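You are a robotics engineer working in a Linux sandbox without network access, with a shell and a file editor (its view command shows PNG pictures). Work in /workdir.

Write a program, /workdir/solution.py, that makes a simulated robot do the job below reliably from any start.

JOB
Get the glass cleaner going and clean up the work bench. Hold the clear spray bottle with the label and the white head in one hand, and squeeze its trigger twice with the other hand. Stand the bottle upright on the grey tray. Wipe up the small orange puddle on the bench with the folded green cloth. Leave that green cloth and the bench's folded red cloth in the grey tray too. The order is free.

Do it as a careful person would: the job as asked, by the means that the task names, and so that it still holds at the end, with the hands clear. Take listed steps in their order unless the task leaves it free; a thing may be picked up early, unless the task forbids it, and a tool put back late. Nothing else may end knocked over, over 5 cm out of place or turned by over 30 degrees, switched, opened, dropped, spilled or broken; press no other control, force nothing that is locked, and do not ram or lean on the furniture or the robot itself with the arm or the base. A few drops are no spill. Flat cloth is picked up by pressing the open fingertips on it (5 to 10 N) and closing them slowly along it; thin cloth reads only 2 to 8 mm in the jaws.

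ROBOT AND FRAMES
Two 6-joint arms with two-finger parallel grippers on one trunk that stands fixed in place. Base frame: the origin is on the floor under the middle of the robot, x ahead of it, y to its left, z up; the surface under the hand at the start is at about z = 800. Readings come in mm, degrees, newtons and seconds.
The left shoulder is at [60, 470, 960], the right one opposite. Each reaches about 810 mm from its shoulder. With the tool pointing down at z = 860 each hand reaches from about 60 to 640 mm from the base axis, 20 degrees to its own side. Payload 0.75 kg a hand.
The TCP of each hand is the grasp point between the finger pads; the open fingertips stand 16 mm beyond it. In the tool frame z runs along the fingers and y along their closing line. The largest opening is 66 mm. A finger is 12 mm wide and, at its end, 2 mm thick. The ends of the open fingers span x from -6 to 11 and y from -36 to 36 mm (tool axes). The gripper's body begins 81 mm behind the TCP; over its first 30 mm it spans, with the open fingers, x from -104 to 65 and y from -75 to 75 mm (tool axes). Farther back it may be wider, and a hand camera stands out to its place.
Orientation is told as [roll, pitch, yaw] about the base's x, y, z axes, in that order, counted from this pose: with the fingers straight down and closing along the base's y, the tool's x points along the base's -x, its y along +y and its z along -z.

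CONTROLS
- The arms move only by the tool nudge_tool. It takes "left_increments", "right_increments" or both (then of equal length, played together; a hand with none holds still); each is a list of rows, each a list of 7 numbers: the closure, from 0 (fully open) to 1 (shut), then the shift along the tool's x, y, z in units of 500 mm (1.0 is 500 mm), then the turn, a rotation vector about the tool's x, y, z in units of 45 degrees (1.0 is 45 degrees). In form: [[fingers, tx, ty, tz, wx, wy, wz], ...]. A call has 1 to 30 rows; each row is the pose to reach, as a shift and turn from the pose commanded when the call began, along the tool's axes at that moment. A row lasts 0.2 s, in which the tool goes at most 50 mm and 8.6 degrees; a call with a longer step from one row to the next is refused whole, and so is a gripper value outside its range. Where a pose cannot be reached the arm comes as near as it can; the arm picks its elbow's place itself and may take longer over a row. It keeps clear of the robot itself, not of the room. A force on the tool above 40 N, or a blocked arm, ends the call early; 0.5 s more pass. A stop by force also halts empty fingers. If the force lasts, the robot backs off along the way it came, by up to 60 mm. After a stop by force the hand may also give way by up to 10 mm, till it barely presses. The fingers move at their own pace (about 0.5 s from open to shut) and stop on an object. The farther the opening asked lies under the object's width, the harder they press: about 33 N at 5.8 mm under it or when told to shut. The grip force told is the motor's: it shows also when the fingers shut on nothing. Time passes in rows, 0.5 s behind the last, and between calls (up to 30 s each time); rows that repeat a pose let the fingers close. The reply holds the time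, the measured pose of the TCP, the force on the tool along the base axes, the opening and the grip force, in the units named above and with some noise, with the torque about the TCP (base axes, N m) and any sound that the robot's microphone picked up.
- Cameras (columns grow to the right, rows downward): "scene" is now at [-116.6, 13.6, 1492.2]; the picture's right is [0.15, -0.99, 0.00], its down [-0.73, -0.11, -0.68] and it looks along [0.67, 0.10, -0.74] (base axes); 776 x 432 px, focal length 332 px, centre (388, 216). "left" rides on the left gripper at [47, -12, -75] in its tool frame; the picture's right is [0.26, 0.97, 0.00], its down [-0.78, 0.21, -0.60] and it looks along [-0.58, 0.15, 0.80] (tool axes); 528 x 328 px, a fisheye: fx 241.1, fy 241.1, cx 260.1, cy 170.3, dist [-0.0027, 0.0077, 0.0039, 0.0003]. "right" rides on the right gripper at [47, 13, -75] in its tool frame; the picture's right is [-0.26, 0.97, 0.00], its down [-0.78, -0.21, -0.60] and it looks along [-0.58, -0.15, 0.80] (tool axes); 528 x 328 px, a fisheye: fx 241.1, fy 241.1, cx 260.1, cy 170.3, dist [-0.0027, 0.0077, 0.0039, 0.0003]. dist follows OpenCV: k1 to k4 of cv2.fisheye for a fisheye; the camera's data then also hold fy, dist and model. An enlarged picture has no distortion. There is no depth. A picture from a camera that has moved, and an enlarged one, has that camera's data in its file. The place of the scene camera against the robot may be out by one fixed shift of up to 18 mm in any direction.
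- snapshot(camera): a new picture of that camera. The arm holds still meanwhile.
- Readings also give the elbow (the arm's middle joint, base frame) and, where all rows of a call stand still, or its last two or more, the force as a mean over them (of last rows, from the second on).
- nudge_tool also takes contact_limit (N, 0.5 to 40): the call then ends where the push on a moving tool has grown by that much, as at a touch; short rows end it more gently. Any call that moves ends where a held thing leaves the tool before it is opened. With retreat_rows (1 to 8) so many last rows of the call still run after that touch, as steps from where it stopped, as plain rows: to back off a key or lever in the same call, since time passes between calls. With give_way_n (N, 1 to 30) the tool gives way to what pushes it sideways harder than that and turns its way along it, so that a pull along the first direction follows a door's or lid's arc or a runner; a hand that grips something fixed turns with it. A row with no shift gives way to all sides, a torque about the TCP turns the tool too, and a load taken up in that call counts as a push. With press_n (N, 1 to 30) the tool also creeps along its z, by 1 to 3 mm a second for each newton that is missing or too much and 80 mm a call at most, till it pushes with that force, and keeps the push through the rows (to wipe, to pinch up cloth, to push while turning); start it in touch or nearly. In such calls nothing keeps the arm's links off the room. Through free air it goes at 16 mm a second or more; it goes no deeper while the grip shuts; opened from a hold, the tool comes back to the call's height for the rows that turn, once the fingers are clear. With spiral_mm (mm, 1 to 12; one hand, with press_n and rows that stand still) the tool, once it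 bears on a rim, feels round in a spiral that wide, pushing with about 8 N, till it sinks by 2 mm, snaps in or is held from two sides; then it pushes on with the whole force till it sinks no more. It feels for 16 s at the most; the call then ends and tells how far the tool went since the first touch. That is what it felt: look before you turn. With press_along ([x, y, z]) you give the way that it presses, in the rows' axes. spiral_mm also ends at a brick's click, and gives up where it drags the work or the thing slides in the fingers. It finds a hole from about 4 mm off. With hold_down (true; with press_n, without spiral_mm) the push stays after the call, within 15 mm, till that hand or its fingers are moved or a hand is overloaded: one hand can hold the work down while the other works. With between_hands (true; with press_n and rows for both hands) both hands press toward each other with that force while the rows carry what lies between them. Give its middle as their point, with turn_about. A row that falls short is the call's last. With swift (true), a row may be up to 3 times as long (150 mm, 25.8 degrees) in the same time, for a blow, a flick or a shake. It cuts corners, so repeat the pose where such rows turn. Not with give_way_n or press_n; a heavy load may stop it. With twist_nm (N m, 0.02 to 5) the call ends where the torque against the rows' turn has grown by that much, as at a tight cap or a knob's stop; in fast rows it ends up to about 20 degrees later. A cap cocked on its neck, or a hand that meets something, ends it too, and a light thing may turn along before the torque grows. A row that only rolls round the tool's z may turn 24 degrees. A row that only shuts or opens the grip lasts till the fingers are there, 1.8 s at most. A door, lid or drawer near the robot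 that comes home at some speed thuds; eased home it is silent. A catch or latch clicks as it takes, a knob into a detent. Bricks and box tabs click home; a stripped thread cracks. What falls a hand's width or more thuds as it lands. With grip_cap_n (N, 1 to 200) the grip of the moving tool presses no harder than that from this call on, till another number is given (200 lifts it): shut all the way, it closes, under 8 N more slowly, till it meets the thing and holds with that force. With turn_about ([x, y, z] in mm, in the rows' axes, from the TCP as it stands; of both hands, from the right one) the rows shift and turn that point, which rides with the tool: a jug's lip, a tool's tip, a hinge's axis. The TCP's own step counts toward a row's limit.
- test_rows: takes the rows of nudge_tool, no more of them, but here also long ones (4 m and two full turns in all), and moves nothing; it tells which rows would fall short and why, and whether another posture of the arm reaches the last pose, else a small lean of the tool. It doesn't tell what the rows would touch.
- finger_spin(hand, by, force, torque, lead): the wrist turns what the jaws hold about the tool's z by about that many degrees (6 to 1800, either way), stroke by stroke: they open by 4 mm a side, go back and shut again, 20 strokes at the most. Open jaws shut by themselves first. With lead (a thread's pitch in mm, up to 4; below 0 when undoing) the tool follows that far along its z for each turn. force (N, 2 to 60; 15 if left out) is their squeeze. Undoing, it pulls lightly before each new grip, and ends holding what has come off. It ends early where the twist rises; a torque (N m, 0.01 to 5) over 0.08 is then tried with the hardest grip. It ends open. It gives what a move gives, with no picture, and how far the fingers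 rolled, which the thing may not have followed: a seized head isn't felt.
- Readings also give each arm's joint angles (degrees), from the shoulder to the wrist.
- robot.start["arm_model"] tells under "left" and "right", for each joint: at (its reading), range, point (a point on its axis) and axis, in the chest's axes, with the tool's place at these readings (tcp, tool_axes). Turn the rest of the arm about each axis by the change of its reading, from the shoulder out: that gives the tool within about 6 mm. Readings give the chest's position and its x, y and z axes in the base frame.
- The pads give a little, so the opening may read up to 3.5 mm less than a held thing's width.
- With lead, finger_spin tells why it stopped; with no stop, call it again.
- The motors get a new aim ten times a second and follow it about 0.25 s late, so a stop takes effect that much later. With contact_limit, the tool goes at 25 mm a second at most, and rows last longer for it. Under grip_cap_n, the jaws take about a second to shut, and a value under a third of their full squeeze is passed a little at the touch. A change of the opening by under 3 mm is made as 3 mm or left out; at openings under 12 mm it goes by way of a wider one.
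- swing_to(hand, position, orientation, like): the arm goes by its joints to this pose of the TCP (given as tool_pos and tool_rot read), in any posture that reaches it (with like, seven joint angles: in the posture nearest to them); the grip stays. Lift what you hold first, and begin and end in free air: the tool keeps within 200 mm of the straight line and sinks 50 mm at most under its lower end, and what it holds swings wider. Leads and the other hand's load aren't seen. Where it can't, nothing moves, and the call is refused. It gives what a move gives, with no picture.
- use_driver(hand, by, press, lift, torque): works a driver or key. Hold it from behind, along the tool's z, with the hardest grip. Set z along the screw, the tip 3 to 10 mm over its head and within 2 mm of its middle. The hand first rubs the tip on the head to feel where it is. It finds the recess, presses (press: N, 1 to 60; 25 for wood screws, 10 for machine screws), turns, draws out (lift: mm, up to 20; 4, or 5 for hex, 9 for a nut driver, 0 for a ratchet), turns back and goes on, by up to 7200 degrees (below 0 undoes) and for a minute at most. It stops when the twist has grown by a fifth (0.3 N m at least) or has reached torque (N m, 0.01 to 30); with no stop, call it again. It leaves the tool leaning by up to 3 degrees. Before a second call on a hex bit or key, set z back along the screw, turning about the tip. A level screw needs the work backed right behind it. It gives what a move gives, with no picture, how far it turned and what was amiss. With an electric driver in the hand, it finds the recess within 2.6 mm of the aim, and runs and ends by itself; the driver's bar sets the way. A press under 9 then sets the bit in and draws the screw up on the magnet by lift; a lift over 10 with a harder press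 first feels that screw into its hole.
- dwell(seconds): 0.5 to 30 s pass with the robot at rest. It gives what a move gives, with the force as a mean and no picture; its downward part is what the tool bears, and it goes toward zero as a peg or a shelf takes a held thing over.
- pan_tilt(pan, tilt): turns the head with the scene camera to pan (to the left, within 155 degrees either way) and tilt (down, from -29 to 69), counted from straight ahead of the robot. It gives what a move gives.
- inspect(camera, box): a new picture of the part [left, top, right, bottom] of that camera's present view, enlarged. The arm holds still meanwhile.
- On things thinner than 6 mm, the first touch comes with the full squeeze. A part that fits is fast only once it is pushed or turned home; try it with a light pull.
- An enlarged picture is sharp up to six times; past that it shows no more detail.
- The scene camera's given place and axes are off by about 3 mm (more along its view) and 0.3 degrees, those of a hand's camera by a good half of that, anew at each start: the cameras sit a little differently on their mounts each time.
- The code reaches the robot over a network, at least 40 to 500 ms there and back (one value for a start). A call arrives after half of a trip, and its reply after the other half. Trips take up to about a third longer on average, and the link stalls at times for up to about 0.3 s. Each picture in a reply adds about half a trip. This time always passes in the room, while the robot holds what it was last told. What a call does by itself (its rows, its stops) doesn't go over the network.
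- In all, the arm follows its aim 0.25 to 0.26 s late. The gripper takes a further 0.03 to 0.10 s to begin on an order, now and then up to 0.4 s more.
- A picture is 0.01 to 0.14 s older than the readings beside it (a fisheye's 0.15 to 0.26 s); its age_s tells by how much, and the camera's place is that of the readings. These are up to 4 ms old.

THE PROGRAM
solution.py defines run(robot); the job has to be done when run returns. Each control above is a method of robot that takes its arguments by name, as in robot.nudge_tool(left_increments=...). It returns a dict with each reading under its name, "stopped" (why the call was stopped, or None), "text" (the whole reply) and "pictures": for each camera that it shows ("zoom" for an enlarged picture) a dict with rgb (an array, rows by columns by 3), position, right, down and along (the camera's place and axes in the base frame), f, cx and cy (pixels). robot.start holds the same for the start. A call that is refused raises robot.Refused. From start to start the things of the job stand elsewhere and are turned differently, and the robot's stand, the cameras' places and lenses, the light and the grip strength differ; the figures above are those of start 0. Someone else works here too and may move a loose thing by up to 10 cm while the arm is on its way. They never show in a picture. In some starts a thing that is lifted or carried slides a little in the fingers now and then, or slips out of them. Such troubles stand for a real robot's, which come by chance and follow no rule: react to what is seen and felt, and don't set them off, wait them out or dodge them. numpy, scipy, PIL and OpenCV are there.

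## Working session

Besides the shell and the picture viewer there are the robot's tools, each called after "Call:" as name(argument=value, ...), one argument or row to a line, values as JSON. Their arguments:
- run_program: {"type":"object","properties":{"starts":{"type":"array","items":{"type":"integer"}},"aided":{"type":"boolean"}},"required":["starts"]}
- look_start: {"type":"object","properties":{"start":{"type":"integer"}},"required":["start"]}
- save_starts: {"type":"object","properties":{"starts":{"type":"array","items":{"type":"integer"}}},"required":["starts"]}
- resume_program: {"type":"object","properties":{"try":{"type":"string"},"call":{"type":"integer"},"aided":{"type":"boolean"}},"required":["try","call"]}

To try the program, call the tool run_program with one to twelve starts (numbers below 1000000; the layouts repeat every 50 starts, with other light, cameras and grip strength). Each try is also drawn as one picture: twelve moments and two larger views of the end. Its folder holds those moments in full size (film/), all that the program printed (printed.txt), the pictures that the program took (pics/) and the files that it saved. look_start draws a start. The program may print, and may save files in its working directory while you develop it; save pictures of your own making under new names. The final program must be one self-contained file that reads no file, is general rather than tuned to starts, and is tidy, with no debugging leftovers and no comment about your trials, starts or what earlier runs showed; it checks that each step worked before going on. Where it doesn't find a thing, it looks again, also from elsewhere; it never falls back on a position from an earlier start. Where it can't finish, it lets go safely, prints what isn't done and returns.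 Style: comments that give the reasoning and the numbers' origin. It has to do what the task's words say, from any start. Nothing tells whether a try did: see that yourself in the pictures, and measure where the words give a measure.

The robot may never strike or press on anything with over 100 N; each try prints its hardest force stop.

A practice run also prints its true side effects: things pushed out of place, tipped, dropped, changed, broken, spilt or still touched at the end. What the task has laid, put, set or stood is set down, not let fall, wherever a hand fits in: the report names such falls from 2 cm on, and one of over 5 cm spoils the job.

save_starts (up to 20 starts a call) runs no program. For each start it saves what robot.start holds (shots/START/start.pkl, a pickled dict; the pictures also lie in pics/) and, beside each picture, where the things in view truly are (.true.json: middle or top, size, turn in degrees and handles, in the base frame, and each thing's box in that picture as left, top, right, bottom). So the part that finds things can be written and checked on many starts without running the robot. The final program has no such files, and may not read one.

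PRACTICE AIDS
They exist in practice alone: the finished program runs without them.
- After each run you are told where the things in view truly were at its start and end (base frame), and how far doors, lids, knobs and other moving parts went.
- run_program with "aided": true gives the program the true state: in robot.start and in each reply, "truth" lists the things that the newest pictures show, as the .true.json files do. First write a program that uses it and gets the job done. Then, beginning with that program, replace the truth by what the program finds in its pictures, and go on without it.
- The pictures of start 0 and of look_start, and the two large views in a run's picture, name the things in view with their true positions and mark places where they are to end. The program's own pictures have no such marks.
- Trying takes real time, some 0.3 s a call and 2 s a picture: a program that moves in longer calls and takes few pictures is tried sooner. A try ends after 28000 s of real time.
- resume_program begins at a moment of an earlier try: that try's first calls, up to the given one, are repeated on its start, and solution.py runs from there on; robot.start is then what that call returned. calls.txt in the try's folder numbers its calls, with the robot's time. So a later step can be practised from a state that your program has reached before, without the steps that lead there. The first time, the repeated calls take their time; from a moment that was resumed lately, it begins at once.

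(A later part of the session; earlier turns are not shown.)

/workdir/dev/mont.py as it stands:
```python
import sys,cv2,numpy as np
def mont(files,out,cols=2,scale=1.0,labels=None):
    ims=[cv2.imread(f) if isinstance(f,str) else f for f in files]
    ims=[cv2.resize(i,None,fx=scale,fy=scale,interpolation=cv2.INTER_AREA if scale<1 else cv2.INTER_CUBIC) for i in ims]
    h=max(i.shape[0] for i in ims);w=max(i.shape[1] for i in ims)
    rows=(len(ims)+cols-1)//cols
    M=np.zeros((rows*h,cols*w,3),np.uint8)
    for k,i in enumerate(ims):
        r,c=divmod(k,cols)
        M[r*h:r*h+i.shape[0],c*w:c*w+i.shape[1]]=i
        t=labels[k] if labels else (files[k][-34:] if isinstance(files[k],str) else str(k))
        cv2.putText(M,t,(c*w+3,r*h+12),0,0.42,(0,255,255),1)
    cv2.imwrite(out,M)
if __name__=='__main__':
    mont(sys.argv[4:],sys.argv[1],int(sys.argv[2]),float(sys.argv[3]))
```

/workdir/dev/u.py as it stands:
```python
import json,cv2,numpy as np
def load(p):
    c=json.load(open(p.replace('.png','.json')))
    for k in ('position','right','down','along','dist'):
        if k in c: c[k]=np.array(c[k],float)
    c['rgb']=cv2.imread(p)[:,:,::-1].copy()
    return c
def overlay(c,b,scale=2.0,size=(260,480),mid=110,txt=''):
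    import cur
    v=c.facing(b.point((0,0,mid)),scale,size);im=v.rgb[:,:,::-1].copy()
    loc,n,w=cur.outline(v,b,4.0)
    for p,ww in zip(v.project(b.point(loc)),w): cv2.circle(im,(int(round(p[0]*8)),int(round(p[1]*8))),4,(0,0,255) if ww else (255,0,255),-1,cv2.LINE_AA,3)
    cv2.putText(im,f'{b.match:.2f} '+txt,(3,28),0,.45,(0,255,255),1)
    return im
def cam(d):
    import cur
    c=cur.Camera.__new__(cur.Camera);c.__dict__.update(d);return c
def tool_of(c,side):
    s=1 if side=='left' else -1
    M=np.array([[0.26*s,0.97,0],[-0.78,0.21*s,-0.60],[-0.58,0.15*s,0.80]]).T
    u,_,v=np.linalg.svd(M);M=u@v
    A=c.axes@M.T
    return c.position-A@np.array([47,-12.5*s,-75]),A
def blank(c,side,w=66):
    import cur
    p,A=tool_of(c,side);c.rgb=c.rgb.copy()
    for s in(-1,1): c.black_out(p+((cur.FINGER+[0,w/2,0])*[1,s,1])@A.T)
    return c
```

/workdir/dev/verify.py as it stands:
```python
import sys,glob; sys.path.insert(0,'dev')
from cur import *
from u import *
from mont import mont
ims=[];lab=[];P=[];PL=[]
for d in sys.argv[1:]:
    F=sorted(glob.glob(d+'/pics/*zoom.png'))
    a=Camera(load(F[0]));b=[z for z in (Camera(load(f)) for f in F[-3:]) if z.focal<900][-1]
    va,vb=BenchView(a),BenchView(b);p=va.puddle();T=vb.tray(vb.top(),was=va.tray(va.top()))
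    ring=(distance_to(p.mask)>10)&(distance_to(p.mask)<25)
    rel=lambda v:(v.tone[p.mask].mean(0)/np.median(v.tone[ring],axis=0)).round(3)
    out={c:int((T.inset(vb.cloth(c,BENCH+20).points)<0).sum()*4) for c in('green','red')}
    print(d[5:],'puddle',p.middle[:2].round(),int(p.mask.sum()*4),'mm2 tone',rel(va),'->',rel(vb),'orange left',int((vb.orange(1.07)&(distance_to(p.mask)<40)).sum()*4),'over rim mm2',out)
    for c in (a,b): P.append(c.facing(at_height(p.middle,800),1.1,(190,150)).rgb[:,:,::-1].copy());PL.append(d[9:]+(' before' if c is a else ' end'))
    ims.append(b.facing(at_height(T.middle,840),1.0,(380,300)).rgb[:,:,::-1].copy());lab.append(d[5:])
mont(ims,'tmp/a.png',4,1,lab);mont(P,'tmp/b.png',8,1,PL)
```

Call:
run_program(
  starts=[3001,3058,3110,3161,3213,3267,3322,3376,3431,3486,3542,3598],
)

```text
start 3001: the program ran to its end; ended at 264 s after 177 calls; force stops 0; side effects: none; picture: runs/023_start3001/film.png
truly, at the start (base frame, mm): labelled spray bottle middle [480.0, -50.0, 882.0], turned -90.0 degrees; labelled spray trigger middle [480.0, -25.0, 974.0], turned to -0.0 degrees (shut 0.0, open 22.0); tray middle [347.0, 148.0, 808.0], turned -94.0 degrees; cleaning cloth middle [504.0, -203.0, 809.0], its own corners [[445.0, -104.0, 802.0], [444.0, -120.0, 807.0], [429.0, -119.0, 810.0], [454.0, -108.0, 816.0]], 29% lying open; cleaning cloth middle [569.0, 69.0, 806.0], its own corners [[516.0, 141.0, 802.0], [512.0, 130.0, 802.0], [512.0, 132.0, 806.0], [521.0, 139.0, 807.0]], 27% lying open; labelled spray head middle [480.0, -44.0, 906.0], turned -90.0 degrees; top right drawer middle [440.0, -635.0, 667.0], slid to 0.0 (shut 0.0, open 400.0); worn scouring pad middle [640.0, -785.0, 805.0]; cleaning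 cloth middle [642.0, -563.0, 802.0], its own corners [[482.0, -418.0, 801.0], [497.0, -700.0, 801.0], [783.0, -696.0, 804.0], [770.0, -414.0, 801.0]], 100% lying open
truly, at the end (base frame, mm): labelled spray bottle middle [276.0, 87.0, 886.0], turned -89.0 degrees; labelled spray trigger middle [276.0, 112.0, 978.0], turned to -0.0 degrees (shut 0.0, open 22.0); tray middle [347.0, 148.0, 808.0], turned -94.0 degrees; cleaning cloth middle [382.0, 159.0, 820.0], its own corners [[356.0, 205.0, 815.0], [333.0, 234.0, 833.0], [322.0, 245.0, 840.0], [346.0, 257.0, 835.0]], 25% lying open; cleaning cloth middle [302.0, 187.0, 814.0], its own corners [[258.0, 259.0, 814.0], [252.0, 245.0, 819.0], [251.0, 248.0, 822.0], [259.0, 256.0, 819.0]], 23% lying open; labelled spray head middle [276.0, 93.0, 910.0], turned -89.0 degrees
truly, parts that move: labelled spray trigger turns from 0 (shut) to 22 (open) degrees: -0 at the start, -0 to 22 on the way, -0 at the end; top right drawer slides from 0 (shut) to 400 (open) mm: 0 at the start, 0 to 0 on the way, 0 at the end; hand wash bottle pump slides from 0 (shut) to 13 (open) mm: -0 at the start, -0 to -0 on the way, -0 at the end; right cupboard door turns from 0 (shut) to 95 (open) degrees: 0 at the start, 0 to 0 on the way, 0 at the end; left cupboard door turns from 0 (shut) to 95 (open) degrees: 0 at the start, 0 to 0 on the way, 0 at the end; top left drawer slides from 0 (shut) to 400 (open) mm: 0 at the start, 0 to 0 on the way, 0 at the end
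All steps are done.

start 3058: the program ran to its end; ended at 288 s after 168 calls; force stops 0; side effects: none; picture: runs/023_start3058/film.png
truly, at the start (base frame, mm): labelled spray bottle middle [480.0, -50.0, 882.0], turned -90.0 degrees; labelled spray trigger middle [480.0, -25.0, 974.0], turned to -0.0 degrees (shut 0.0, open 22.0); tray middle [333.0, 165.0, 808.0], turned 83.0 degrees; cleaning cloth middle [504.0, -203.0, 809.0], its own corners [[445.0, -104.0, 802.0], [444.0, -120.0, 807.0], [429.0, -119.0, 810.0], [454.0, -108.0, 816.0]], 29% lying open; cleaning cloth middle [569.0, 69.0, 806.0], its own corners [[516.0, 141.0, 802.0], [512.0, 130.0, 802.0], [512.0, 132.0, 806.0], [521.0, 139.0, 807.0]], 27% lying open; labelled spray head middle [480.0, -44.0, 906.0], turned -90.0 degrees
truly, at the end (base frame, mm): labelled spray bottle middle [266.0, 92.0, 886.0], turned -88.0 degrees; labelled spray trigger middle [265.0, 117.0, 978.0], turned to -0.0 degrees (shut 0.0, open 22.0); tray middle [333.0, 165.0, 808.0], turned 83.0 degrees; cleaning cloth middle [370.0, 179.0, 819.0], its own corners [[328.0, 261.0, 817.0], [319.0, 253.0, 824.0], [306.0, 262.0, 825.0], [331.0, 276.0, 827.0]], 26% lying open; cleaning cloth middle [294.0, 237.0, 816.0], its own corners [[245.0, 299.0, 821.0], [235.0, 286.0, 823.0], [233.0, 291.0, 826.0], [245.0, 304.0, 822.0]], 24% lying open; labelled spray head middle [265.0, 98.0, 910.0], turned -88.0 degrees
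truly, parts that move: labelled spray trigger turns from 0 (shut) to 22 (open) degrees: -0 at the start, -0 to 22 on the way, -0 at the end; hand wash bottle pump slides from 0 (shut) to 13 (open) mm: -0 at the start, -0 to -0 on the way, -0 at the end; right cupboard door turns from 0 (shut) to 95 (open) degrees: 0 at the start, 0 to 0 on the way, 0 at the end; left cupboard door turns from 0 (shut) to 95 (open) degrees: 0 at the start, 0 to 0 on the way, 0 at the end; top right drawer slides from 0 (shut) to 400 (open) mm: 0 at the start, 0 to 0 on the way, 0 at the end; top left drawer slides from 0 (shut) to 400 (open) mm: 0 at the start, 0 to 0 on the way, 0 at the end
All steps are done.

start 3110: the program ran to its end; ended at 338 s after 197 calls; force stops 0; side effects: none; picture: runs/023_start3110/film.png
truly, at the start (base frame, mm): labelled spray bottle middle [480.0, -50.0, 882.0], turned -90.0 degrees; labelled spray trigger middle [480.0, -25.0, 974.0], turned to -0.0 degrees (shut 0.0, open 22.0); tray middle [343.0, 224.0, 808.0], turned 68.0 degrees; cleaning cloth middle [504.0, -203.0, 809.0], its own corners [[445.0, -104.0, 802.0], [444.0, -120.0, 807.0], [429.0, -119.0, 810.0], [454.0, -108.0, 816.0]], 29% lying open; cleaning cloth middle [569.0, 69.0, 806.0], its own corners [[516.0, 141.0, 802.0], [512.0, 130.0, 802.0], [512.0, 132.0, 806.0], [521.0, 139.0, 807.0]], 27% lying open; labelled spray head middle [480.0, -44.0, 906.0], turned -90.0 degrees
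truly, at the end (base frame, mm): labelled spray bottle middle [362.0, 129.0, 886.0], turned -94.0 degrees; labelled spray trigger middle [364.0, 154.0, 978.0], turned to -0.0 degrees (shut 0.0, open 22.0); tray middle [343.0, 224.0, 808.0], turned 68.0 degrees; cleaning cloth middle [308.0, 251.0, 819.0], its own corners [[289.0, 274.0, 806.0], [298.0, 345.0, 808.0], [292.0, 344.0, 806.0], [309.0, 358.0, 822.0]], 26% lying open; cleaning cloth middle [396.0, 232.0, 816.0], its own corners [[355.0, 309.0, 805.0], [343.0, 293.0, 805.0], [342.0, 294.0, 807.0], [354.0, 304.0, 807.0]], 21% lying open; labelled spray head middle [363.0, 135.0, 910.0], turned -94.0 degrees
truly, parts that move: labelled spray trigger turns from 0 (shut) to 22 (open) degrees: -0 at the start, -0 to 22 on the way, -0 at the end; hand wash bottle pump slides from 0 (shut) to 13 (open) mm: -0 at the start, -0 to -0 on the way, -0 at the end; right cupboard door turns from 0 (shut) to 95 (open) degrees: 0 at the start, 0 to 0 on the way, 0 at the end; left cupboard door turns from 0 (shut) to 95 (open) degrees: 0 at the start, 0 to 0 on the way, 0 at the end; top right drawer slides from 0 (shut) to 400 (open) mm: 0 at the start, 0 to 0 on the way, 0 at the end; top left drawer slides from 0 (shut) to 400 (open) mm: 0 at the start, 0 to 0 on the way, 0 at the end
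All steps are done.

start 3161: the program ran to its end; ended at 270 s after 168 calls; force stops 0; side effects: none; picture: runs/023_start3161/film.png
truly, at the start (base frame, mm): labelled spray bottle middle [480.0, -50.0, 882.0], turned -90.0 degrees; labelled spray trigger middle [480.0, -25.0, 974.0], turned to -0.0 degrees (shut 0.0, open 22.0); tray middle [333.0, 119.0, 808.0], turned -1.0 degrees; cleaning cloth middle [504.0, -203.0, 809.0], its own corners [[445.0, -104.0, 802.0], [444.0, -120.0, 807.0], [429.0, -119.0, 810.0], [454.0, -108.0, 816.0]], 29% lying open; cleaning cloth middle [569.0, 69.0, 806.0], its own corners [[516.0, 141.0, 802.0], [512.0, 130.0, 802.0], [512.0, 132.0, 806.0], [521.0, 139.0, 807.0]], 27% lying open; labelled spray head middle [480.0, -44.0, 906.0], turned -90.0 degrees
truly, at the end (base frame, mm): labelled spray bottle middle [245.0, 63.0, 886.0], turned -87.0 degrees; labelled spray trigger middle [244.0, 88.0, 978.0], turned to -0.0 degrees (shut 0.0, open 22.0); tray middle [333.0, 119.0, 808.0], turned -1.0 degrees; cleaning cloth middle [367.0, 120.0, 821.0], its own corners [[341.0, 164.0, 814.0], [309.0, 194.0, 823.0], [297.0, 200.0, 831.0], [323.0, 213.0, 835.0]], 25% lying open; cleaning cloth middle [292.0, 146.0, 811.0], its own corners [[243.0, 216.0, 813.0], [240.0, 209.0, 810.0], [239.0, 213.0, 812.0], [251.0, 221.0, 818.0]], 26% lying open
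truly, parts that move: labelled spray trigger turns from 0 (shut) to 22 (open) degrees: -0 at the start, -0 to 22 on the way, -0 at the end; hand wash bottle pump slides from 0 (shut) to 13 (open) mm: -0 at the start, -0 to -0 on the way, -0 at the end; right cupboard door turns from 0 (shut) to 95 (open) degrees: 0 at the start, 0 to 0 on the way, 0 at the end; left cupboard door turns from 0 (shut) to 95 (open) degrees: 0 at the start, 0 to 0 on the way, 0 at the end; top right drawer slides from 0 (shut) to 400 (open) mm: 0 at the start, 0 to 0 on the way, 0 at the end; top left drawer slides from 0 (shut) to 400 (open) mm: 0 at the start, 0 to 0 on the way, 0 at the end
All steps are done.

start 3213: the program ran to its end; ended at 298 s after 166 calls; force stops 0; side effects: none; picture: runs/023_start3213/film.png
truly, at the start (base frame, mm): labelled spray bottle middle [480.0, -50.0, 882.0], turned -90.0 degrees; labelled spray trigger middle [480.0, -25.0, 974.0], turned to -0.0 degrees (shut 0.0, open 22.0); tray middle [341.0, 151.0, 808.0], turned 97.0 degrees; cleaning cloth middle [504.0, -203.0, 809.0], its own corners [[445.0, -104.0, 802.0], [444.0, -120.0, 807.0], [429.0, -119.0, 810.0], [454.0, -108.0, 816.0]], 29% lying open; cleaning cloth middle [569.0, 69.0, 806.0], its own corners [[516.0, 141.0, 802.0], [512.0, 130.0, 802.0], [512.0, 132.0, 806.0], [521.0, 139.0, 807.0]], 27% lying open; labelled spray head middle [480.0, -44.0, 906.0], turned -90.0 degrees
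truly, at the end (base frame, mm): labelled spray bottle middle [288.0, 61.0, 886.0], turned -90.0 degrees; labelled spray trigger middle [288.0, 86.0, 978.0], turned to -0.0 degrees (shut 0.0, open 22.0); tray middle [341.0, 151.0, 808.0], turned 97.0 degrees; cleaning cloth middle [352.0, 171.0, 824.0], its own corners [[330.0, 182.0, 818.0], [296.0, 214.0, 821.0], [270.0, 240.0, 827.0], [296.0, 257.0, 824.0]], 25% lying open; cleaning cloth middle [295.0, 171.0, 815.0], its own corners [[240.0, 186.0, 812.0], [241.0, 197.0, 805.0], [232.0, 223.0, 817.0], [240.0, 232.0, 813.0]], 25% lying open
truly, parts that move: labelled spray trigger turns from 0 (shut) to 22 (open) degrees: -0 at the start, -0 to 22 on the way, -0 at the end; hand wash bottle pump slides from 0 (shut) to 13 (open) mm: -0 at the start, -0 to -0 on the way, -0 at the end; right cupboard door turns from 0 (shut) to 95 (open) degrees: 0 at the start, 0 to 0 on the way, 0 at the end; left cupboard door turns from 0 (shut) to 95 (open) degrees: 0 at the start, 0 to 0 on the way, 0 at the end; top right drawer slides from 0 (shut) to 400 (open) mm: 0 at the start, 0 to 0 on the way, 0 at the end; top left drawer slides from 0 (shut) to 400 (open) mm: 0 at the start, 0 to 0 on the way, 0 at the end
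All steps are done.

start 3267: the program ran to its end; ended at 245 s after 165 calls; force stops 0; side effects: none; picture: runs/023_start3267/film.png
truly, at the start (base frame, mm): labelled spray bottle middle [480.0, 50.0, 882.0], turned -90.0 degrees; labelled spray trigger middle [480.0, 75.0, 974.0], turned to -0.0 degrees (shut 0.0, open 22.0); tray middle [327.0, 256.0, 808.0], turned -176.0 degrees; cleaning cloth middle [504.0, -103.0, 809.0], its own corners [[445.0, -4.0, 802.0], [444.0, -20.0, 807.0], [429.0, -19.0, 810.0], [454.0, -8.0, 816.0]], 29% lying open; cleaning cloth middle [569.0, 169.0, 806.0], its own corners [[516.0, 241.0, 802.0], [512.0, 230.0, 802.0], [512.0, 232.0, 806.0], [521.0, 239.0, 807.0]], 27% lying open; labelled spray head middle [480.0, 56.0, 906.0], turned -90.0 degrees
truly, at the end (base frame, mm): labelled spray bottle middle [246.0, 198.0, 886.0], turned -81.0 degrees; labelled spray trigger middle [242.0, 222.0, 978.0], turned to -0.0 degrees (shut 0.0, open 22.0); tray middle [327.0, 256.0, 808.0], turned -176.0 degrees; cleaning cloth middle [369.0, 256.0, 820.0], its own corners [[345.0, 318.0, 815.0], [307.0, 324.0, 821.0], [295.0, 333.0, 821.0], [317.0, 347.0, 833.0]], 25% lying open; cleaning cloth middle [289.0, 288.0, 810.0], its own corners [[237.0, 353.0, 821.0], [232.0, 346.0, 816.0], [232.0, 349.0, 821.0], [241.0, 355.0, 825.0]], 26% lying open; labelled spray head middle [245.0, 204.0, 910.0], turned -81.0 degrees
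truly, parts that move: labelled spray trigger turns from 0 (shut) to 22 (open) degrees: -0 at the start, -0 to 22 on the way, -0 at the end; hand wash bottle pump slides from 0 (shut) to 13 (open) mm: -0 at the start, -0 to -0 on the way, -0 at the end; right cupboard door turns from 0 (shut) to 95 (open) degrees: 0 at the start, 0 to 0 on the way, 0 at the end; left cupboard door turns from 0 (shut) to 95 (open) degrees: 0 at the start, 0 to 0 on the way, 0 at the end; top right drawer slides from 0 (shut) to 400 (open) mm: 0 at the start, 0 to 0 on the way, 0 at the end; top left drawer slides from 0 (shut) to 400 (open) mm: 0 at the start, 0 to 0 on the way, 0 at the end
All steps are done.

start 3322: the program ran to its end; ended at 243 s after 166 calls; force stops 0; side effects: none; picture: runs/023_start3322/film.png
truly, at the start (base frame, mm): labelled spray bottle middle [530.0, -100.0, 882.0], turned -90.0 degrees; labelled spray trigger middle [530.0, -75.0, 974.0], turned to -0.0 degrees (shut 0.0, open 22.0); tray middle [390.0, 98.0, 808.0], turned -164.0 degrees; cleaning cloth middle [554.0, -253.0, 809.0], its own corners [[495.0, -154.0, 802.0], [494.0, -170.0, 807.0], [479.0, -169.0, 810.0], [504.0, -158.0, 816.0]], 29% lying open; cleaning cloth middle [619.0, 19.0, 806.0], its own corners [[566.0, 91.0, 802.0], [562.0, 80.0, 802.0], [562.0, 82.0, 806.0], [571.0, 89.0, 807.0]], 27% lying open; labelled spray head middle [530.0, -94.0, 906.0], turned -90.0 degrees
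truly, at the end (base frame, mm): labelled spray bottle middle [333.0, 31.0, 886.0], turned -95.0 degrees; labelled spray trigger middle [336.0, 56.0, 978.0], turned to -0.0 degrees (shut 0.0, open 22.0); tray middle [390.0, 98.0, 808.0], turned -164.0 degrees; cleaning cloth middle [430.0, 110.0, 818.0], its own corners [[379.0, 178.0, 816.0], [356.0, 164.0, 816.0], [342.0, 169.0, 818.0], [357.0, 186.0, 836.0]], 25% lying open; cleaning cloth middle [339.0, 129.0, 813.0], its own corners [[272.0, 176.0, 826.0], [269.0, 167.0, 821.0], [269.0, 171.0, 826.0], [278.0, 181.0, 832.0]], 25% lying open
truly, parts that move: labelled spray trigger turns from 0 (shut) to 22 (open) degrees: -0 at the start, -0 to 22 on the way, -0 at the end; hand wash bottle pump slides from 0 (shut) to 13 (open) mm: -0 at the start, -0 to -0 on the way, -0 at the end; right cupboard door turns from 0 (shut) to 95 (open) degrees: 0 at the start, 0 to 0 on the way, 0 at the end; left cupboard door turns from 0 (shut) to 95 (open) degrees: 0 at the start, 0 to 0 on the way, 0 at the end; top right drawer slides from 0 (shut) to 400 (open) mm: 0 at the start, 0 to 0 on the way, 0 at the end; top left drawer slides from 0 (shut) to 400 (open) mm: 0 at the start, 0 to 0 on the way, 0 at the end; middle left drawer slides from 0 (shut) to 400 (open) mm: 0 at the start, 0 to 0 on the way, 0 at the end
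All steps are done.

start 3376: the program ran to its end; ended at 245 s after 165 calls; force stops 0; side effects: none; picture: runs/023_start3376/film.png
truly, at the start (base frame, mm): labelled spray bottle middle [480.0, -50.0, 882.0], turned -90.0 degrees; tray middle [324.0, 67.0, 808.0], turned 97.0 degrees; cleaning cloth middle [504.0, -203.0, 809.0], its own corners [[445.0, -104.0, 802.0], [444.0, -120.0, 807.0], [429.0, -119.0, 810.0], [454.0, -108.0, 816.0]], 29% lying open; cleaning cloth middle [569.0, 69.0, 806.0], its own corners [[516.0, 141.0, 802.0], [512.0, 130.0, 802.0], [512.0, 132.0, 806.0], [521.0, 139.0, 807.0]], 27% lying open; labelled spray head middle [480.0, -44.0, 906.0], turned -90.0 degrees
truly, at the end (base frame, mm): labelled spray bottle middle [278.0, -16.0, 886.0], turned -94.0 degrees; labelled spray trigger middle [280.0, 9.0, 978.0], turned to -0.0 degrees (shut 0.0, open 22.0); tray middle [324.0, 67.0, 808.0], turned 97.0 degrees; cleaning cloth middle [352.0, 94.0, 820.0], its own corners [[289.0, 175.0, 806.0], [288.0, 164.0, 819.0], [277.0, 170.0, 826.0], [299.0, 185.0, 835.0]], 26% lying open; cleaning cloth middle [268.0, 85.0, 813.0], its own corners [[202.0, 134.0, 828.0], [201.0, 122.0, 830.0], [200.0, 125.0, 834.0], [206.0, 137.0, 831.0]], 25% lying open
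truly, parts that move: labelled spray trigger turns from 0 (shut) to 22 (open) degrees: -0 at the start, -0 to 22 on the way, -0 at the end; hand wash bottle pump slides from 0 (shut) to 13 (open) mm: -0 at the start, -0 to -0 on the way, -0 at the end; right cupboard door turns from 0 (shut) to 95 (open) degrees: 0 at the start, 0 to 0 on the way, 0 at the end; left cupboard door turns from 0 (shut) to 95 (open) degrees: 0 at the start, 0 to 0 on the way, 0 at the end; top right drawer slides from 0 (shut) to 400 (open) mm: 0 at the start, 0 to 0 on the way, 0 at the end; top left drawer slides from 0 (shut) to 400 (open) mm: 0 at the start, 0 to 0 on the way, 0 at the end
All steps are done.

start 3431: the program ran to its end; ended at 262 s after 170 calls; force stops 0; side effects: none; picture: runs/023_start3431/film.png
truly, at the start (base frame, mm): labelled spray bottle middle [480.0, 100.0, 882.0], turned -90.0 degrees; labelled spray trigger middle [480.0, 125.0, 974.0], turned to -0.0 degrees (shut 0.0, open 22.0); tray middle [320.0, 265.0, 808.0], turned -101.0 degrees; cleaning cloth middle [504.0, -53.0, 809.0], its own corners [[445.0, 46.0, 802.0], [444.0, 30.0, 807.0], [429.0, 31.0, 810.0], [454.0, 42.0, 816.0]], 29% lying open; cleaning cloth middle [569.0, 219.0, 806.0], its own corners [[516.0, 291.0, 802.0], [512.0, 280.0, 802.0], [512.0, 282.0, 806.0], [521.0, 289.0, 807.0]], 27% lying open; labelled spray head middle [480.0, 106.0, 906.0], turned -90.0 degrees
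truly, at the end (base frame, mm): labelled spray bottle middle [251.0, 198.0, 886.0], turned -85.0 degrees; labelled spray trigger middle [248.0, 223.0, 978.0], turned to -0.0 degrees (shut 0.0, open 22.0); tray middle [320.0, 265.0, 808.0], turned -101.0 degrees; cleaning cloth middle [349.0, 272.0, 824.0], its own corners [[312.0, 315.0, 819.0], [311.0, 337.0, 822.0], [292.0, 353.0, 834.0], [318.0, 363.0, 831.0]], 25% lying open; cleaning cloth middle [278.0, 303.0, 814.0], its own corners [[237.0, 324.0, 806.0], [234.0, 372.0, 818.0], [235.0, 376.0, 820.0], [246.0, 383.0, 819.0]], 26% lying open; labelled spray head middle [250.0, 204.0, 910.0], turned -85.0 degrees
truly, parts that move: labelled spray trigger turns from 0 (shut) to 22 (open) degrees: -0 at the start, -0 to 22 on the way, -0 at the end; hand wash bottle pump slides from 0 (shut) to 13 (open) mm: -0 at the start, -0 to -0 on the way, -0 at the end; right cupboard door turns from 0 (shut) to 95 (open) degrees: 0 at the start, 0 to 0 on the way, 0 at the end; left cupboard door turns from 0 (shut) to 95 (open) degrees: 0 at the start, 0 to 0 on the way, 0 at the end; top right drawer slides from 0 (shut) to 400 (open) mm: 0 at the start, 0 to 0 on the way, 0 at the end; top left drawer slides from 0 (shut) to 400 (open) mm: 0 at the start, 0 to 0 on the way, 0 at the end
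All steps are done.

start 3486: the program ran to its end; ended at 346 s after 207 calls; force stops 0; side effects: none; picture: runs/023_start3486/film.png
truly, at the start (base frame, mm): labelled spray bottle middle [480.0, -50.0, 882.0], turned -90.0 degrees; labelled spray trigger middle [480.0, -25.0, 974.0], turned to -0.0 degrees (shut 0.0, open 22.0); tray middle [363.0, 165.0, 808.0], turned 87.0 degrees; cleaning cloth middle [504.0, -203.0, 809.0], its own corners [[445.0, -104.0, 802.0], [444.0, -120.0, 807.0], [429.0, -119.0, 810.0], [454.0, -108.0, 816.0]], 29% lying open; cleaning cloth middle [569.0, 69.0, 806.0], its own corners [[516.0, 141.0, 802.0], [512.0, 130.0, 802.0], [512.0, 132.0, 806.0], [521.0, 139.0, 807.0]], 27% lying open; labelled spray head middle [480.0, -44.0, 906.0], turned -90.0 degrees
truly, at the end (base frame, mm): labelled spray bottle middle [303.0, 89.0, 886.0], turned -91.0 degrees; labelled spray trigger middle [304.0, 114.0, 978.0], turned to -0.0 degrees (shut 0.0, open 22.0); tray middle [363.0, 165.0, 808.0], turned 87.0 degrees; cleaning cloth middle [394.0, 184.0, 821.0], its own corners [[376.0, 241.0, 815.0], [337.0, 261.0, 822.0], [324.0, 265.0, 822.0], [348.0, 276.0, 830.0]], 25% lying open; cleaning cloth middle [313.0, 191.0, 815.0], its own corners [[261.0, 254.0, 823.0], [258.0, 247.0, 827.0], [257.0, 247.0, 831.0], [264.0, 255.0, 828.0]], 25% lying open; labelled spray head middle [304.0, 95.0, 910.0], turned -91.0 degrees
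truly, parts that move: labelled spray trigger turns from 0 (shut) to 22 (open) degrees: -0 at the start, -0 to 22 on the way, -0 at the end; hand wash bottle pump slides from 0 (shut) to 13 (open) mm: -0 at the start, -0 to -0 on the way, -0 at the end; right cupboard door turns from 0 (shut) to 95 (open) degrees: 0 at the start, 0 to 0 on the way, 0 at the end; left cupboard door turns from 0 (shut) to 95 (open) degrees: 0 at the start, 0 to 0 on the way, 0 at the end; top right drawer slides from 0 (shut) to 400 (open) mm: 0 at the start, 0 to 0 on the way, 0 at the end; top left drawer slides from 0 (shut) to 400 (open) mm: 0 at the start, 0 to 0 on the way, 0 at the end
squeezing the trigger twice: the bottle has slid in the fingers
All steps are done.

start 3542: the program ran to its end; ended at 244 s after 169 calls; force stops 0; side effects: none; picture: runs/023_start3542/film.png
truly, at the start (base frame, mm): labelled spray bottle middle [480.0, 50.0, 882.0], turned -90.0 degrees; labelled spray trigger middle [480.0, 75.0, 974.0], turned to -0.0 degrees (shut 0.0, open 22.0); tray middle [361.0, 233.0, 808.0], turned -4.0 degrees; cleaning cloth middle [504.0, -103.0, 809.0], its own corners [[445.0, -4.0, 802.0], [444.0, -20.0, 807.0], [429.0, -19.0, 810.0], [454.0, -8.0, 816.0]], 29% lying open; cleaning cloth middle [569.0, 169.0, 806.0], its own corners [[516.0, 241.0, 802.0], [512.0, 230.0, 802.0], [512.0, 232.0, 806.0], [521.0, 239.0, 807.0]], 27% lying open; labelled spray head middle [480.0, 56.0, 906.0], turned -90.0 degrees
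truly, at the end (base frame, mm): labelled spray bottle middle [286.0, 186.0, 886.0], turned -86.0 degrees; labelled spray trigger middle [284.0, 211.0, 978.0], turned to -0.0 degrees (shut 0.0, open 22.0); tray middle [361.0, 233.0, 808.0], turned -4.0 degrees; cleaning cloth middle [399.0, 221.0, 822.0], its own corners [[374.0, 249.0, 818.0], [339.0, 279.0, 816.0], [328.0, 292.0, 822.0], [354.0, 308.0, 826.0]], 25% lying open; cleaning cloth middle [327.0, 280.0, 812.0], its own corners [[282.0, 328.0, 808.0], [288.0, 349.0, 829.0], [285.0, 348.0, 833.0], [296.0, 352.0, 837.0]], 26% lying open; labelled spray head middle [285.0, 192.0, 910.0], turned -86.0 degrees
truly, parts that move: labelled spray trigger turns from 0 (shut) to 22 (open) degrees: -0 at the start, -0 to 22 on the way, -0 at the end; hand wash bottle pump slides from 0 (shut) to 13 (open) mm: -0 at the start, -0 to -0 on the way, -0 at the end; right cupboard door turns from 0 (shut) to 95 (open) degrees: 0 at the start, 0 to 0 on the way, 0 at the end; left cupboard door turns from 0 (shut) to 95 (open) degrees: 0 at the start, 0 to 0 on the way, 0 at the end; top right drawer slides from 0 (shut) to 400 (open) mm: 0 at the start, 0 to 0 on the way, 0 at the end; top left drawer slides from 0 (shut) to 400 (open) mm: 0 at the start, 0 to 0 on the way, 0 at the end
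All steps are done.

start 3598: the program ran to its end; ended at 239 s after 167 calls; force stops 0; side effects: none; picture: runs/023_start3598/film.png
truly, at the start (base frame, mm): labelled spray bottle middle [480.0, 0.0, 882.0], turned -90.0 degrees; labelled spray trigger middle [480.0, 25.0, 974.0], turned to -0.0 degrees (shut 0.0, open 22.0); tray middle [364.0, 213.0, 808.0], turned -97.0 degrees; cleaning cloth middle [504.0, -153.0, 809.0], its own corners [[445.0, -54.0, 802.0], [444.0, -70.0, 807.0], [429.0, -69.0, 810.0], [454.0, -58.0, 816.0]], 29% lying open; cleaning cloth middle [569.0, 119.0, 806.0], its own corners [[516.0, 191.0, 802.0], [512.0, 180.0, 802.0], [512.0, 182.0, 806.0], [521.0, 189.0, 807.0]], 27% lying open; labelled spray head middle [480.0, 6.0, 906.0], turned -90.0 degrees; top left drawer middle [440.0, 385.0, 667.0], slid to 0.0 (shut 0.0, open 400.0); squeegee middle [640.0, 490.0, 812.0], turned -2.0 degrees
truly, at the end (base frame, mm): labelled spray bottle middle [294.0, 137.0, 886.0], turned -87.0 degrees; labelled spray trigger middle [292.0, 162.0, 978.0], turned to -0.0 degrees (shut 0.0, open 22.0); tray middle [364.0, 213.0, 808.0], turned -97.0 degrees; cleaning cloth middle [390.0, 229.0, 824.0], its own corners [[376.0, 269.0, 819.0], [344.0, 311.0, 815.0], [332.0, 319.0, 816.0], [362.0, 325.0, 816.0]], 25% lying open; cleaning cloth middle [323.0, 243.0, 812.0], its own corners [[284.0, 315.0, 807.0], [272.0, 304.0, 819.0], [271.0, 307.0, 822.0], [281.0, 316.0, 819.0]], 25% lying open; labelled spray head middle [293.0, 143.0, 910.0], turned -87.0 degrees
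truly, parts that move: labelled spray trigger turns from 0 (shut) to 22 (open) degrees: -0 at the start, -0 to 22 on the way, -0 at the end; top left drawer slides from 0 (shut) to 400 (open) mm: 0 at the start, 0 to 0 on the way, 0 at the end; hand wash bottle pump slides from 0 (shut) to 13 (open) mm: -0 at the start, -0 to -0 on the way, -0 at the end; right cupboard door turns from 0 (shut) to 95 (open) degrees: 0 at the start, 0 to 0 on the way, 0 at the end; left cupboard door turns from 0 (shut) to 95 (open) degrees: 0 at the start, 0 to 0 on the way, 0 at the end; top right drawer slides from 0 (shut) to 400 (open) mm: 0 at the start, 0 to 0 on the way, 0 at the end
All steps are done.
```

```bash
cd /workdir; python3 dev/verify.py runs/023_*; for d in runs/023_*; do echo $d surveys $(ls $d/pics/*scene.png | wc -l) clicks $(grep -ci click $d/calls.txt); done; head -5 runs/023_start3486/calls.txt; grep -il "left the tool\|thud" runs/023_*/calls.txt; ls runs/023_start3486
```

```text
023_start3001 puddle [ 339. -152.] 2408 mm2 tone [0.9   0.719 0.524] -> [1.    0.999 0.999] orange left 0 over rim mm2 {'green': 0, 'red': 32}
023_start3058 puddle [ 342. -151.] 2484 mm2 tone [0.899 0.709 0.523] -> [1.    1.    0.999] orange left 0 over rim mm2 {'green': 0, 'red': 428}
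023_start3110 puddle [ 338. -149.] 2356 mm2 tone [0.903 0.718 0.529] -> [0.998 0.997 0.997] orange left 0 over rim mm2 {'green': 276, 'red': 0}
023_start3161 puddle [ 339. -147.] 2368 mm2 tone [0.902 0.72  0.527] -> [0.996 0.996 0.996] orange left 0 over rim mm2 {'green': 0, 'red': 0}
023_start3213 puddle [ 339. -144.] 2480 mm2 tone [0.899 0.707 0.519] -> [0.999 0.999 0.999] orange left 0 over rim mm2 {'green': 0, 'red': 44}
023_start3267 puddle [340. -51.] 2420 mm2 tone [0.91  0.717 0.522] -> [1.004 1.005 1.004] orange left 0 over rim mm2 {'green': 0, 'red': 0}
023_start3322 puddle [ 392. -194.] 2372 mm2 tone [0.903 0.722 0.535] -> [0.998 0.998 0.998] orange left 0 over rim mm2 {'green': 0, 'red': 72}
023_start3376 puddle [ 344. -149.] 2364 mm2 tone [0.904 0.722 0.53 ] -> [1. 1. 1.] orange left 0 over rim mm2 {'green': 0, 'red': 152}
023_start3431 puddle [343.  -5.] 2504 mm2 tone [0.922 0.721 0.526] -> [0.984 0.984 0.983] orange left 0 over rim mm2 {'green': 0, 'red': 476}
023_start3486 puddle [ 347. -149.] 2400 mm2 tone [0.902 0.718 0.526] -> [0.997 0.997 0.997] orange left 0 over rim mm2 {'green': 0, 'red': 36}
023_start3542 puddle [335. -45.] 2436 mm2 tone [0.91  0.712 0.523] -> [1.007 1.008 1.008] orange left 0 over rim mm2 {'green': 0, 'red': 400}
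023_start3598 puddle [345. -94.] 2472 mm2 tone [0.902 0.707 0.519] -> [0.999 0.999 0.999] orange left 0 over rim mm2 {'green': 0, 'red': 24}
runs/023_start3001 surveys 6 clicks 0
runs/023_start3058 surveys 6 clicks 0
runs/023_start3110 surveys 7 clicks 0
runs/023_start3161 surveys 6 clicks 0
runs/023_start3213 surveys 6 clicks 0
runs/023_start3267 surveys 6 clicks 0
runs/023_start3322 surveys 6 clicks 0
runs/023_start3376 surveys 6 clicks 0
runs/023_start3431 surveys 6 clicks 0
runs/023_start3486 surveys 7 clicks 0
runs/023_start3542 surveys 6 clicks 0
runs/023_start3598 surveys 6 clicks 0
1 1.1 s nudge_tool
2 3.2 s swing_to
3 4.4 s nudge_tool
4 5.7 s nudge_tool
5 7.9 s swing_to
calls.txt
film
film.png
pics
printed.txt
solution.py
```

View /workdir/tmp/a.png

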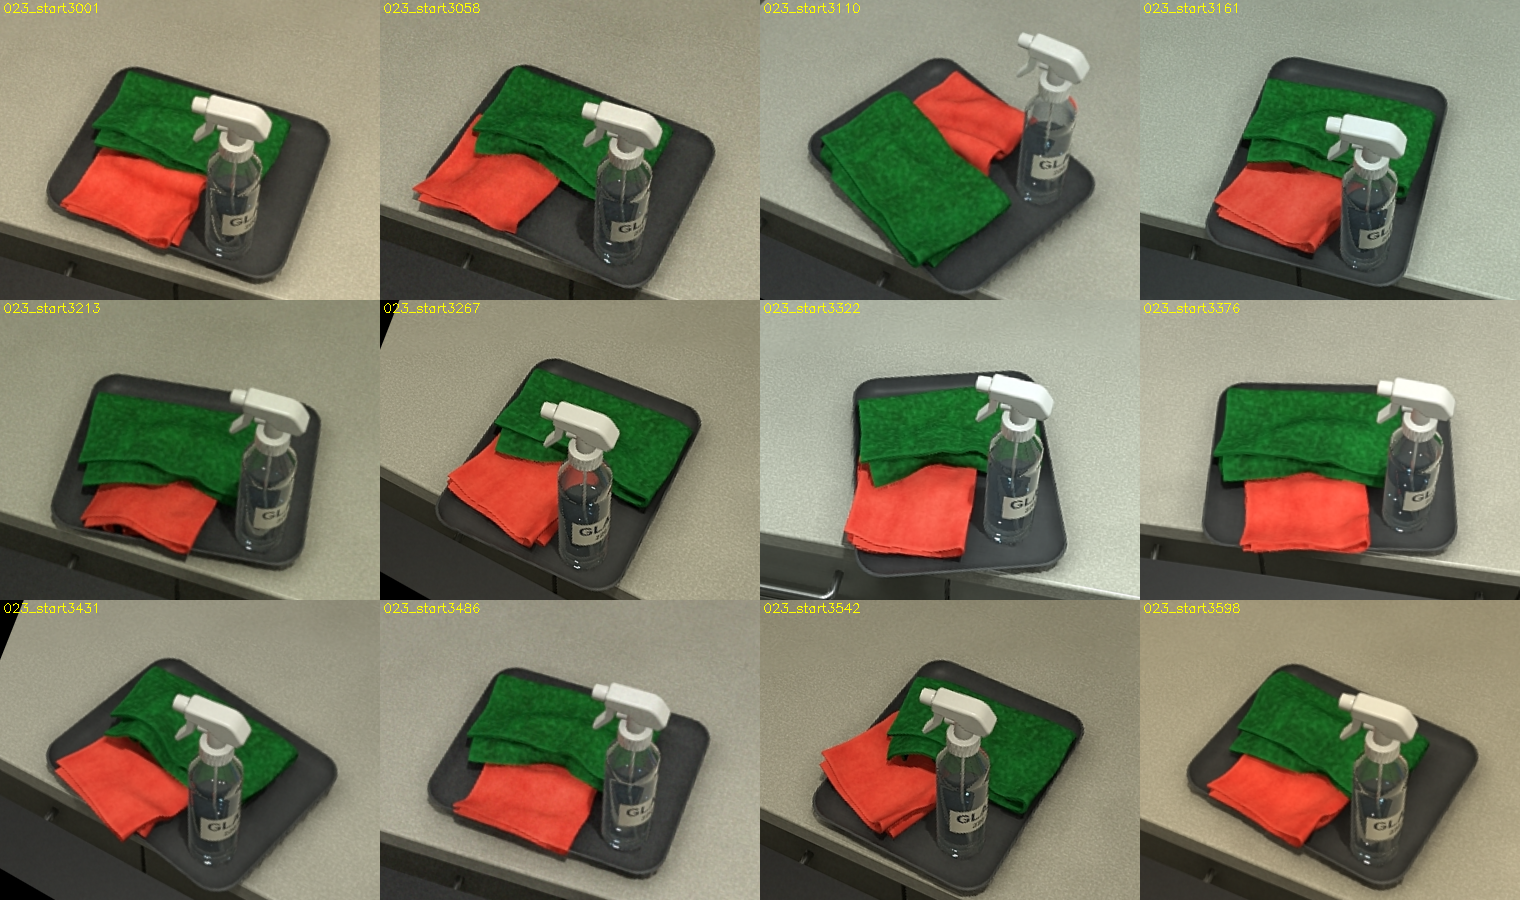

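View /workdir/tmp/b.png

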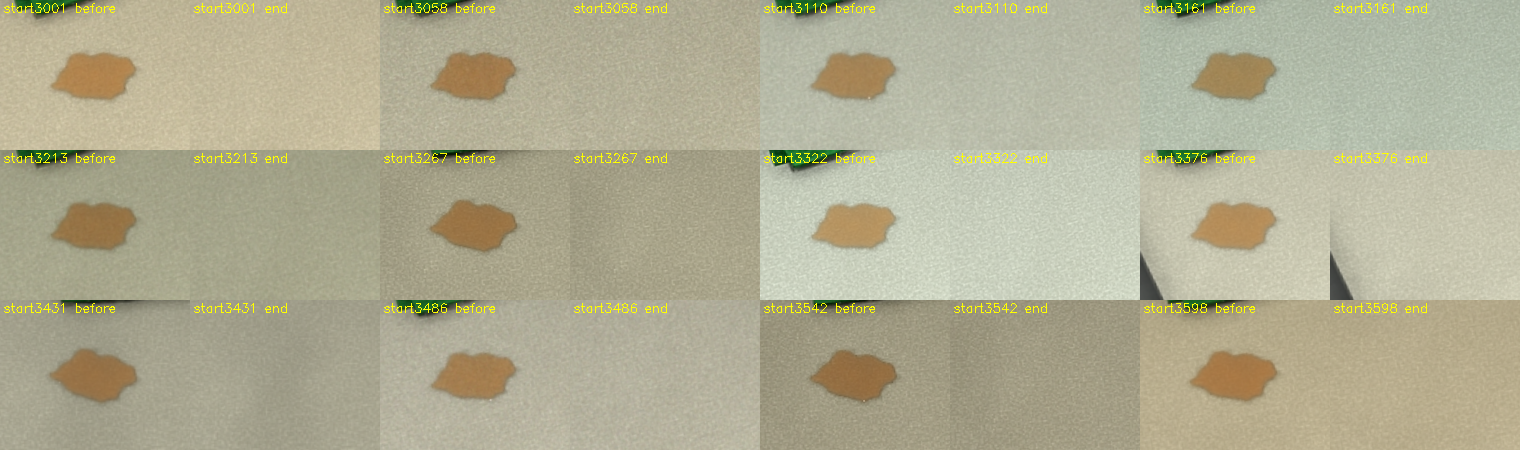

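```bash
cd /workdir && cat dev/surveys.py; python3 dev/surveys.py runs/023_start3110 -20; ls runs/023_start3486/pics/*.png | xargs -n1 basename | tr '\n' ' '; sed -n 108,207p runs/023_start3486/calls.txt | awk '{printf "%s:%s ",$1,substr($4,1,5)}'
```

```text
import glob,sys
sys.path.insert(0,'dev')
from cur import *
from u import *
from mont import mont
d=sys.argv[1];S=sorted(glob.glob(d+'/pics/*scene.png'))[1:]
ims=[Camera(load(f'{d}/pics/{int(s[-13:-10])+1:03d}_zoom.png')).facing(np.array([380,float(sys.argv[2]),820.]),0.65,(380,240)).rgb[:,:,::-1].copy() for s in S]
mont(ims,'tmp/c.png',4,1)
000_left.png 000_right.png 000_scene.png 009_scene.png 010_zoom.png 011_zoom.png 015_zoom.png 016_right.png 019_zoom.png 020_right.png 029_zoom.png 037_zoom.png 047_scene.png 048_zoom.png 049_zoom.png 053_zoom.png 054_left.png 057_zoom.png 058_left.png 067_zoom.png 071_zoom.png 084_scene.png 085_zoom.png 086_zoom.png 090_zoom.png 091_left.png 093_zoom.png 094_left.png 103_zoom.png 107_zoom.png 121_scene.png 122_zoom.png 123_zoom.png 127_zoom.png 128_right.png 130_right.png 132_right.png 134_right.png 137_zoom.png 139_right.png 140_zoom.png 143_zoom.png 145_zoom.png 149_right.png 154_zoom.png 157_zoom.png 161_zoom.png 169_scene.png 170_zoom.png 171_zoom.png 174_zoom.png 175_right.png 178_right.png 180_right.png 182_right.png 184_zoom.png 186_right.png 187_zoom.png 189_zoom.png 193_right.png 194_left.png 196_left.png 198_left.png 199_left.png 203_left.png 204_right.png 209_left.png 210_right.png 219_zoom.png 220_zoom.png 222_zoom.png 224_zoom.png 225_zoom.png 229_zoom.png 237_scene.png 238_zoom.png 239_zoom.png 108:nudge 109:snaps 110:nudge 111:snaps 112:nudge 113:inspe 114:nudge 115:snaps 116:inspe 117:nudge 118:nudge 119:inspe 120:nudge 121:inspe 122:swing 123:nudge 124:snaps 125:nudge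 126:nudge 127:swing 128:nudge 129:inspe 130:nudge 131:inspe 132:nudge 133:nudge 134:nudge 135:inspe 136:nudge 137:nudge 138:nudge 139:swing 140:nudge 141:pan_t 142:snaps 143:inspe 144:inspe 145:swing 146:nudge 147:inspe 148:snaps 149:nudge 150:snaps 151:nudge 152:snaps 153:nudge 154:snaps 155:nudge 156:inspe 157:nudge 158:snaps 159:inspe 160:nudge 161:inspe 162:swing 163:nudge 164:snaps 165:snaps 166:nudge 167:snaps 168:nudge 169:snaps 170:snaps 171:nudge 172:nudge 173:nudge 174:snaps 175:snaps 176:nudge 177:nudge 178:nudge 179:snaps 180:snaps 181:nudge 182:nudge 183:nudge 184:nudge 185:nudge 186:swing 187:nudge 188:inspe 189:inspe 190:nudge 191:inspe 192:nudge 193:inspe 194:inspe 195:nudge 196:nudge 197:nudge 198:inspe 199:nudge 200:nudge 201:nudge 202:swing 203:nudge 204:pan_t 205:snaps 206:inspe 207:inspe 
```

View /workdir/tmp/c.png

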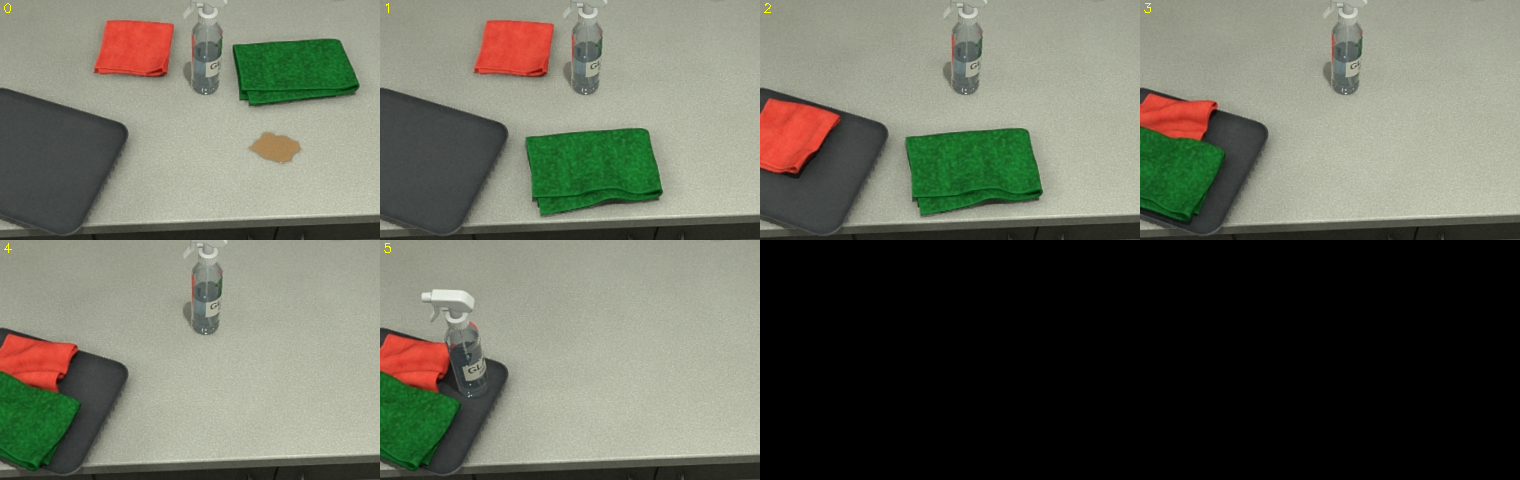

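```bash
cd /workdir && python3 - <<'E'
import cv2,sys; sys.path.insert(0,'dev')
from mont import mont
d='runs/023_start3486/pics/'
mont([cv2.imread(d+n+'_right.png') for n in ('139','149','186','193','204','210')],'tmp/c.png',3,1)
E
cmp solution.py runs/023_start3486/solution.py && echo "solution.py is the file that was tried"; grep -n -i "start [0-9]\|trial\|earlier run\|debug\|TODO" solution.py; grep -n "print(" solution.py
```

```text
solution.py is the file that was tried
1796:                print(f"{name}: {failure}")
1804:        print(f"Not done: clearing the hands and checking the bench ({failure})")
1806:    print("Not done: " + ", ".join(left) if left else "All steps are done.")
```

View /workdir/tmp/c.png

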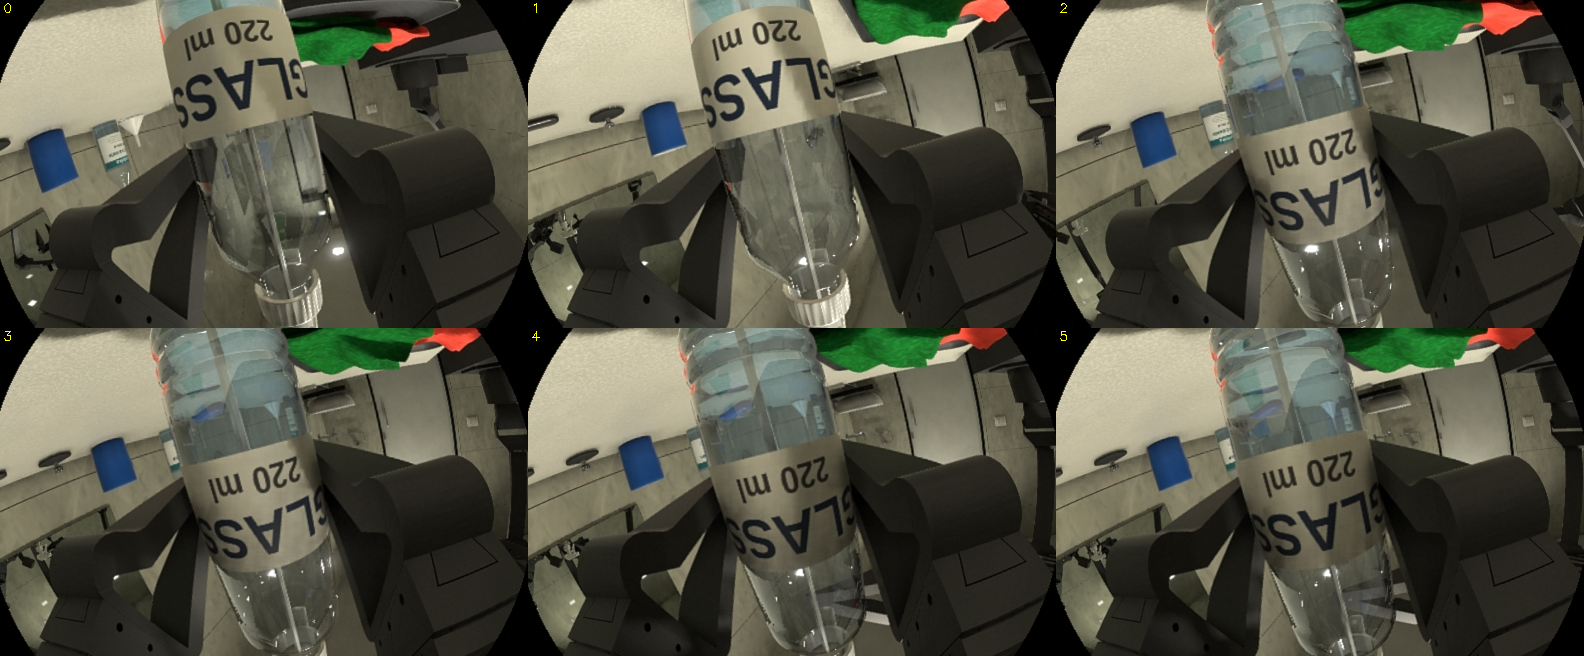

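```bash
cd /workdir && python3 - <<'E'
import cv2,sys; sys.path.insert(0,'dev')
from mont import mont
d='runs/023_start3486/pics/'
mont([cv2.imread(d+n+'_right.png') for n in ('134','139')],'tmp/c.png',2,1)
E
md5sum solution.py
```

```text
46f123a49ffb402c0a60a82a0355e8cb  solution.py
```

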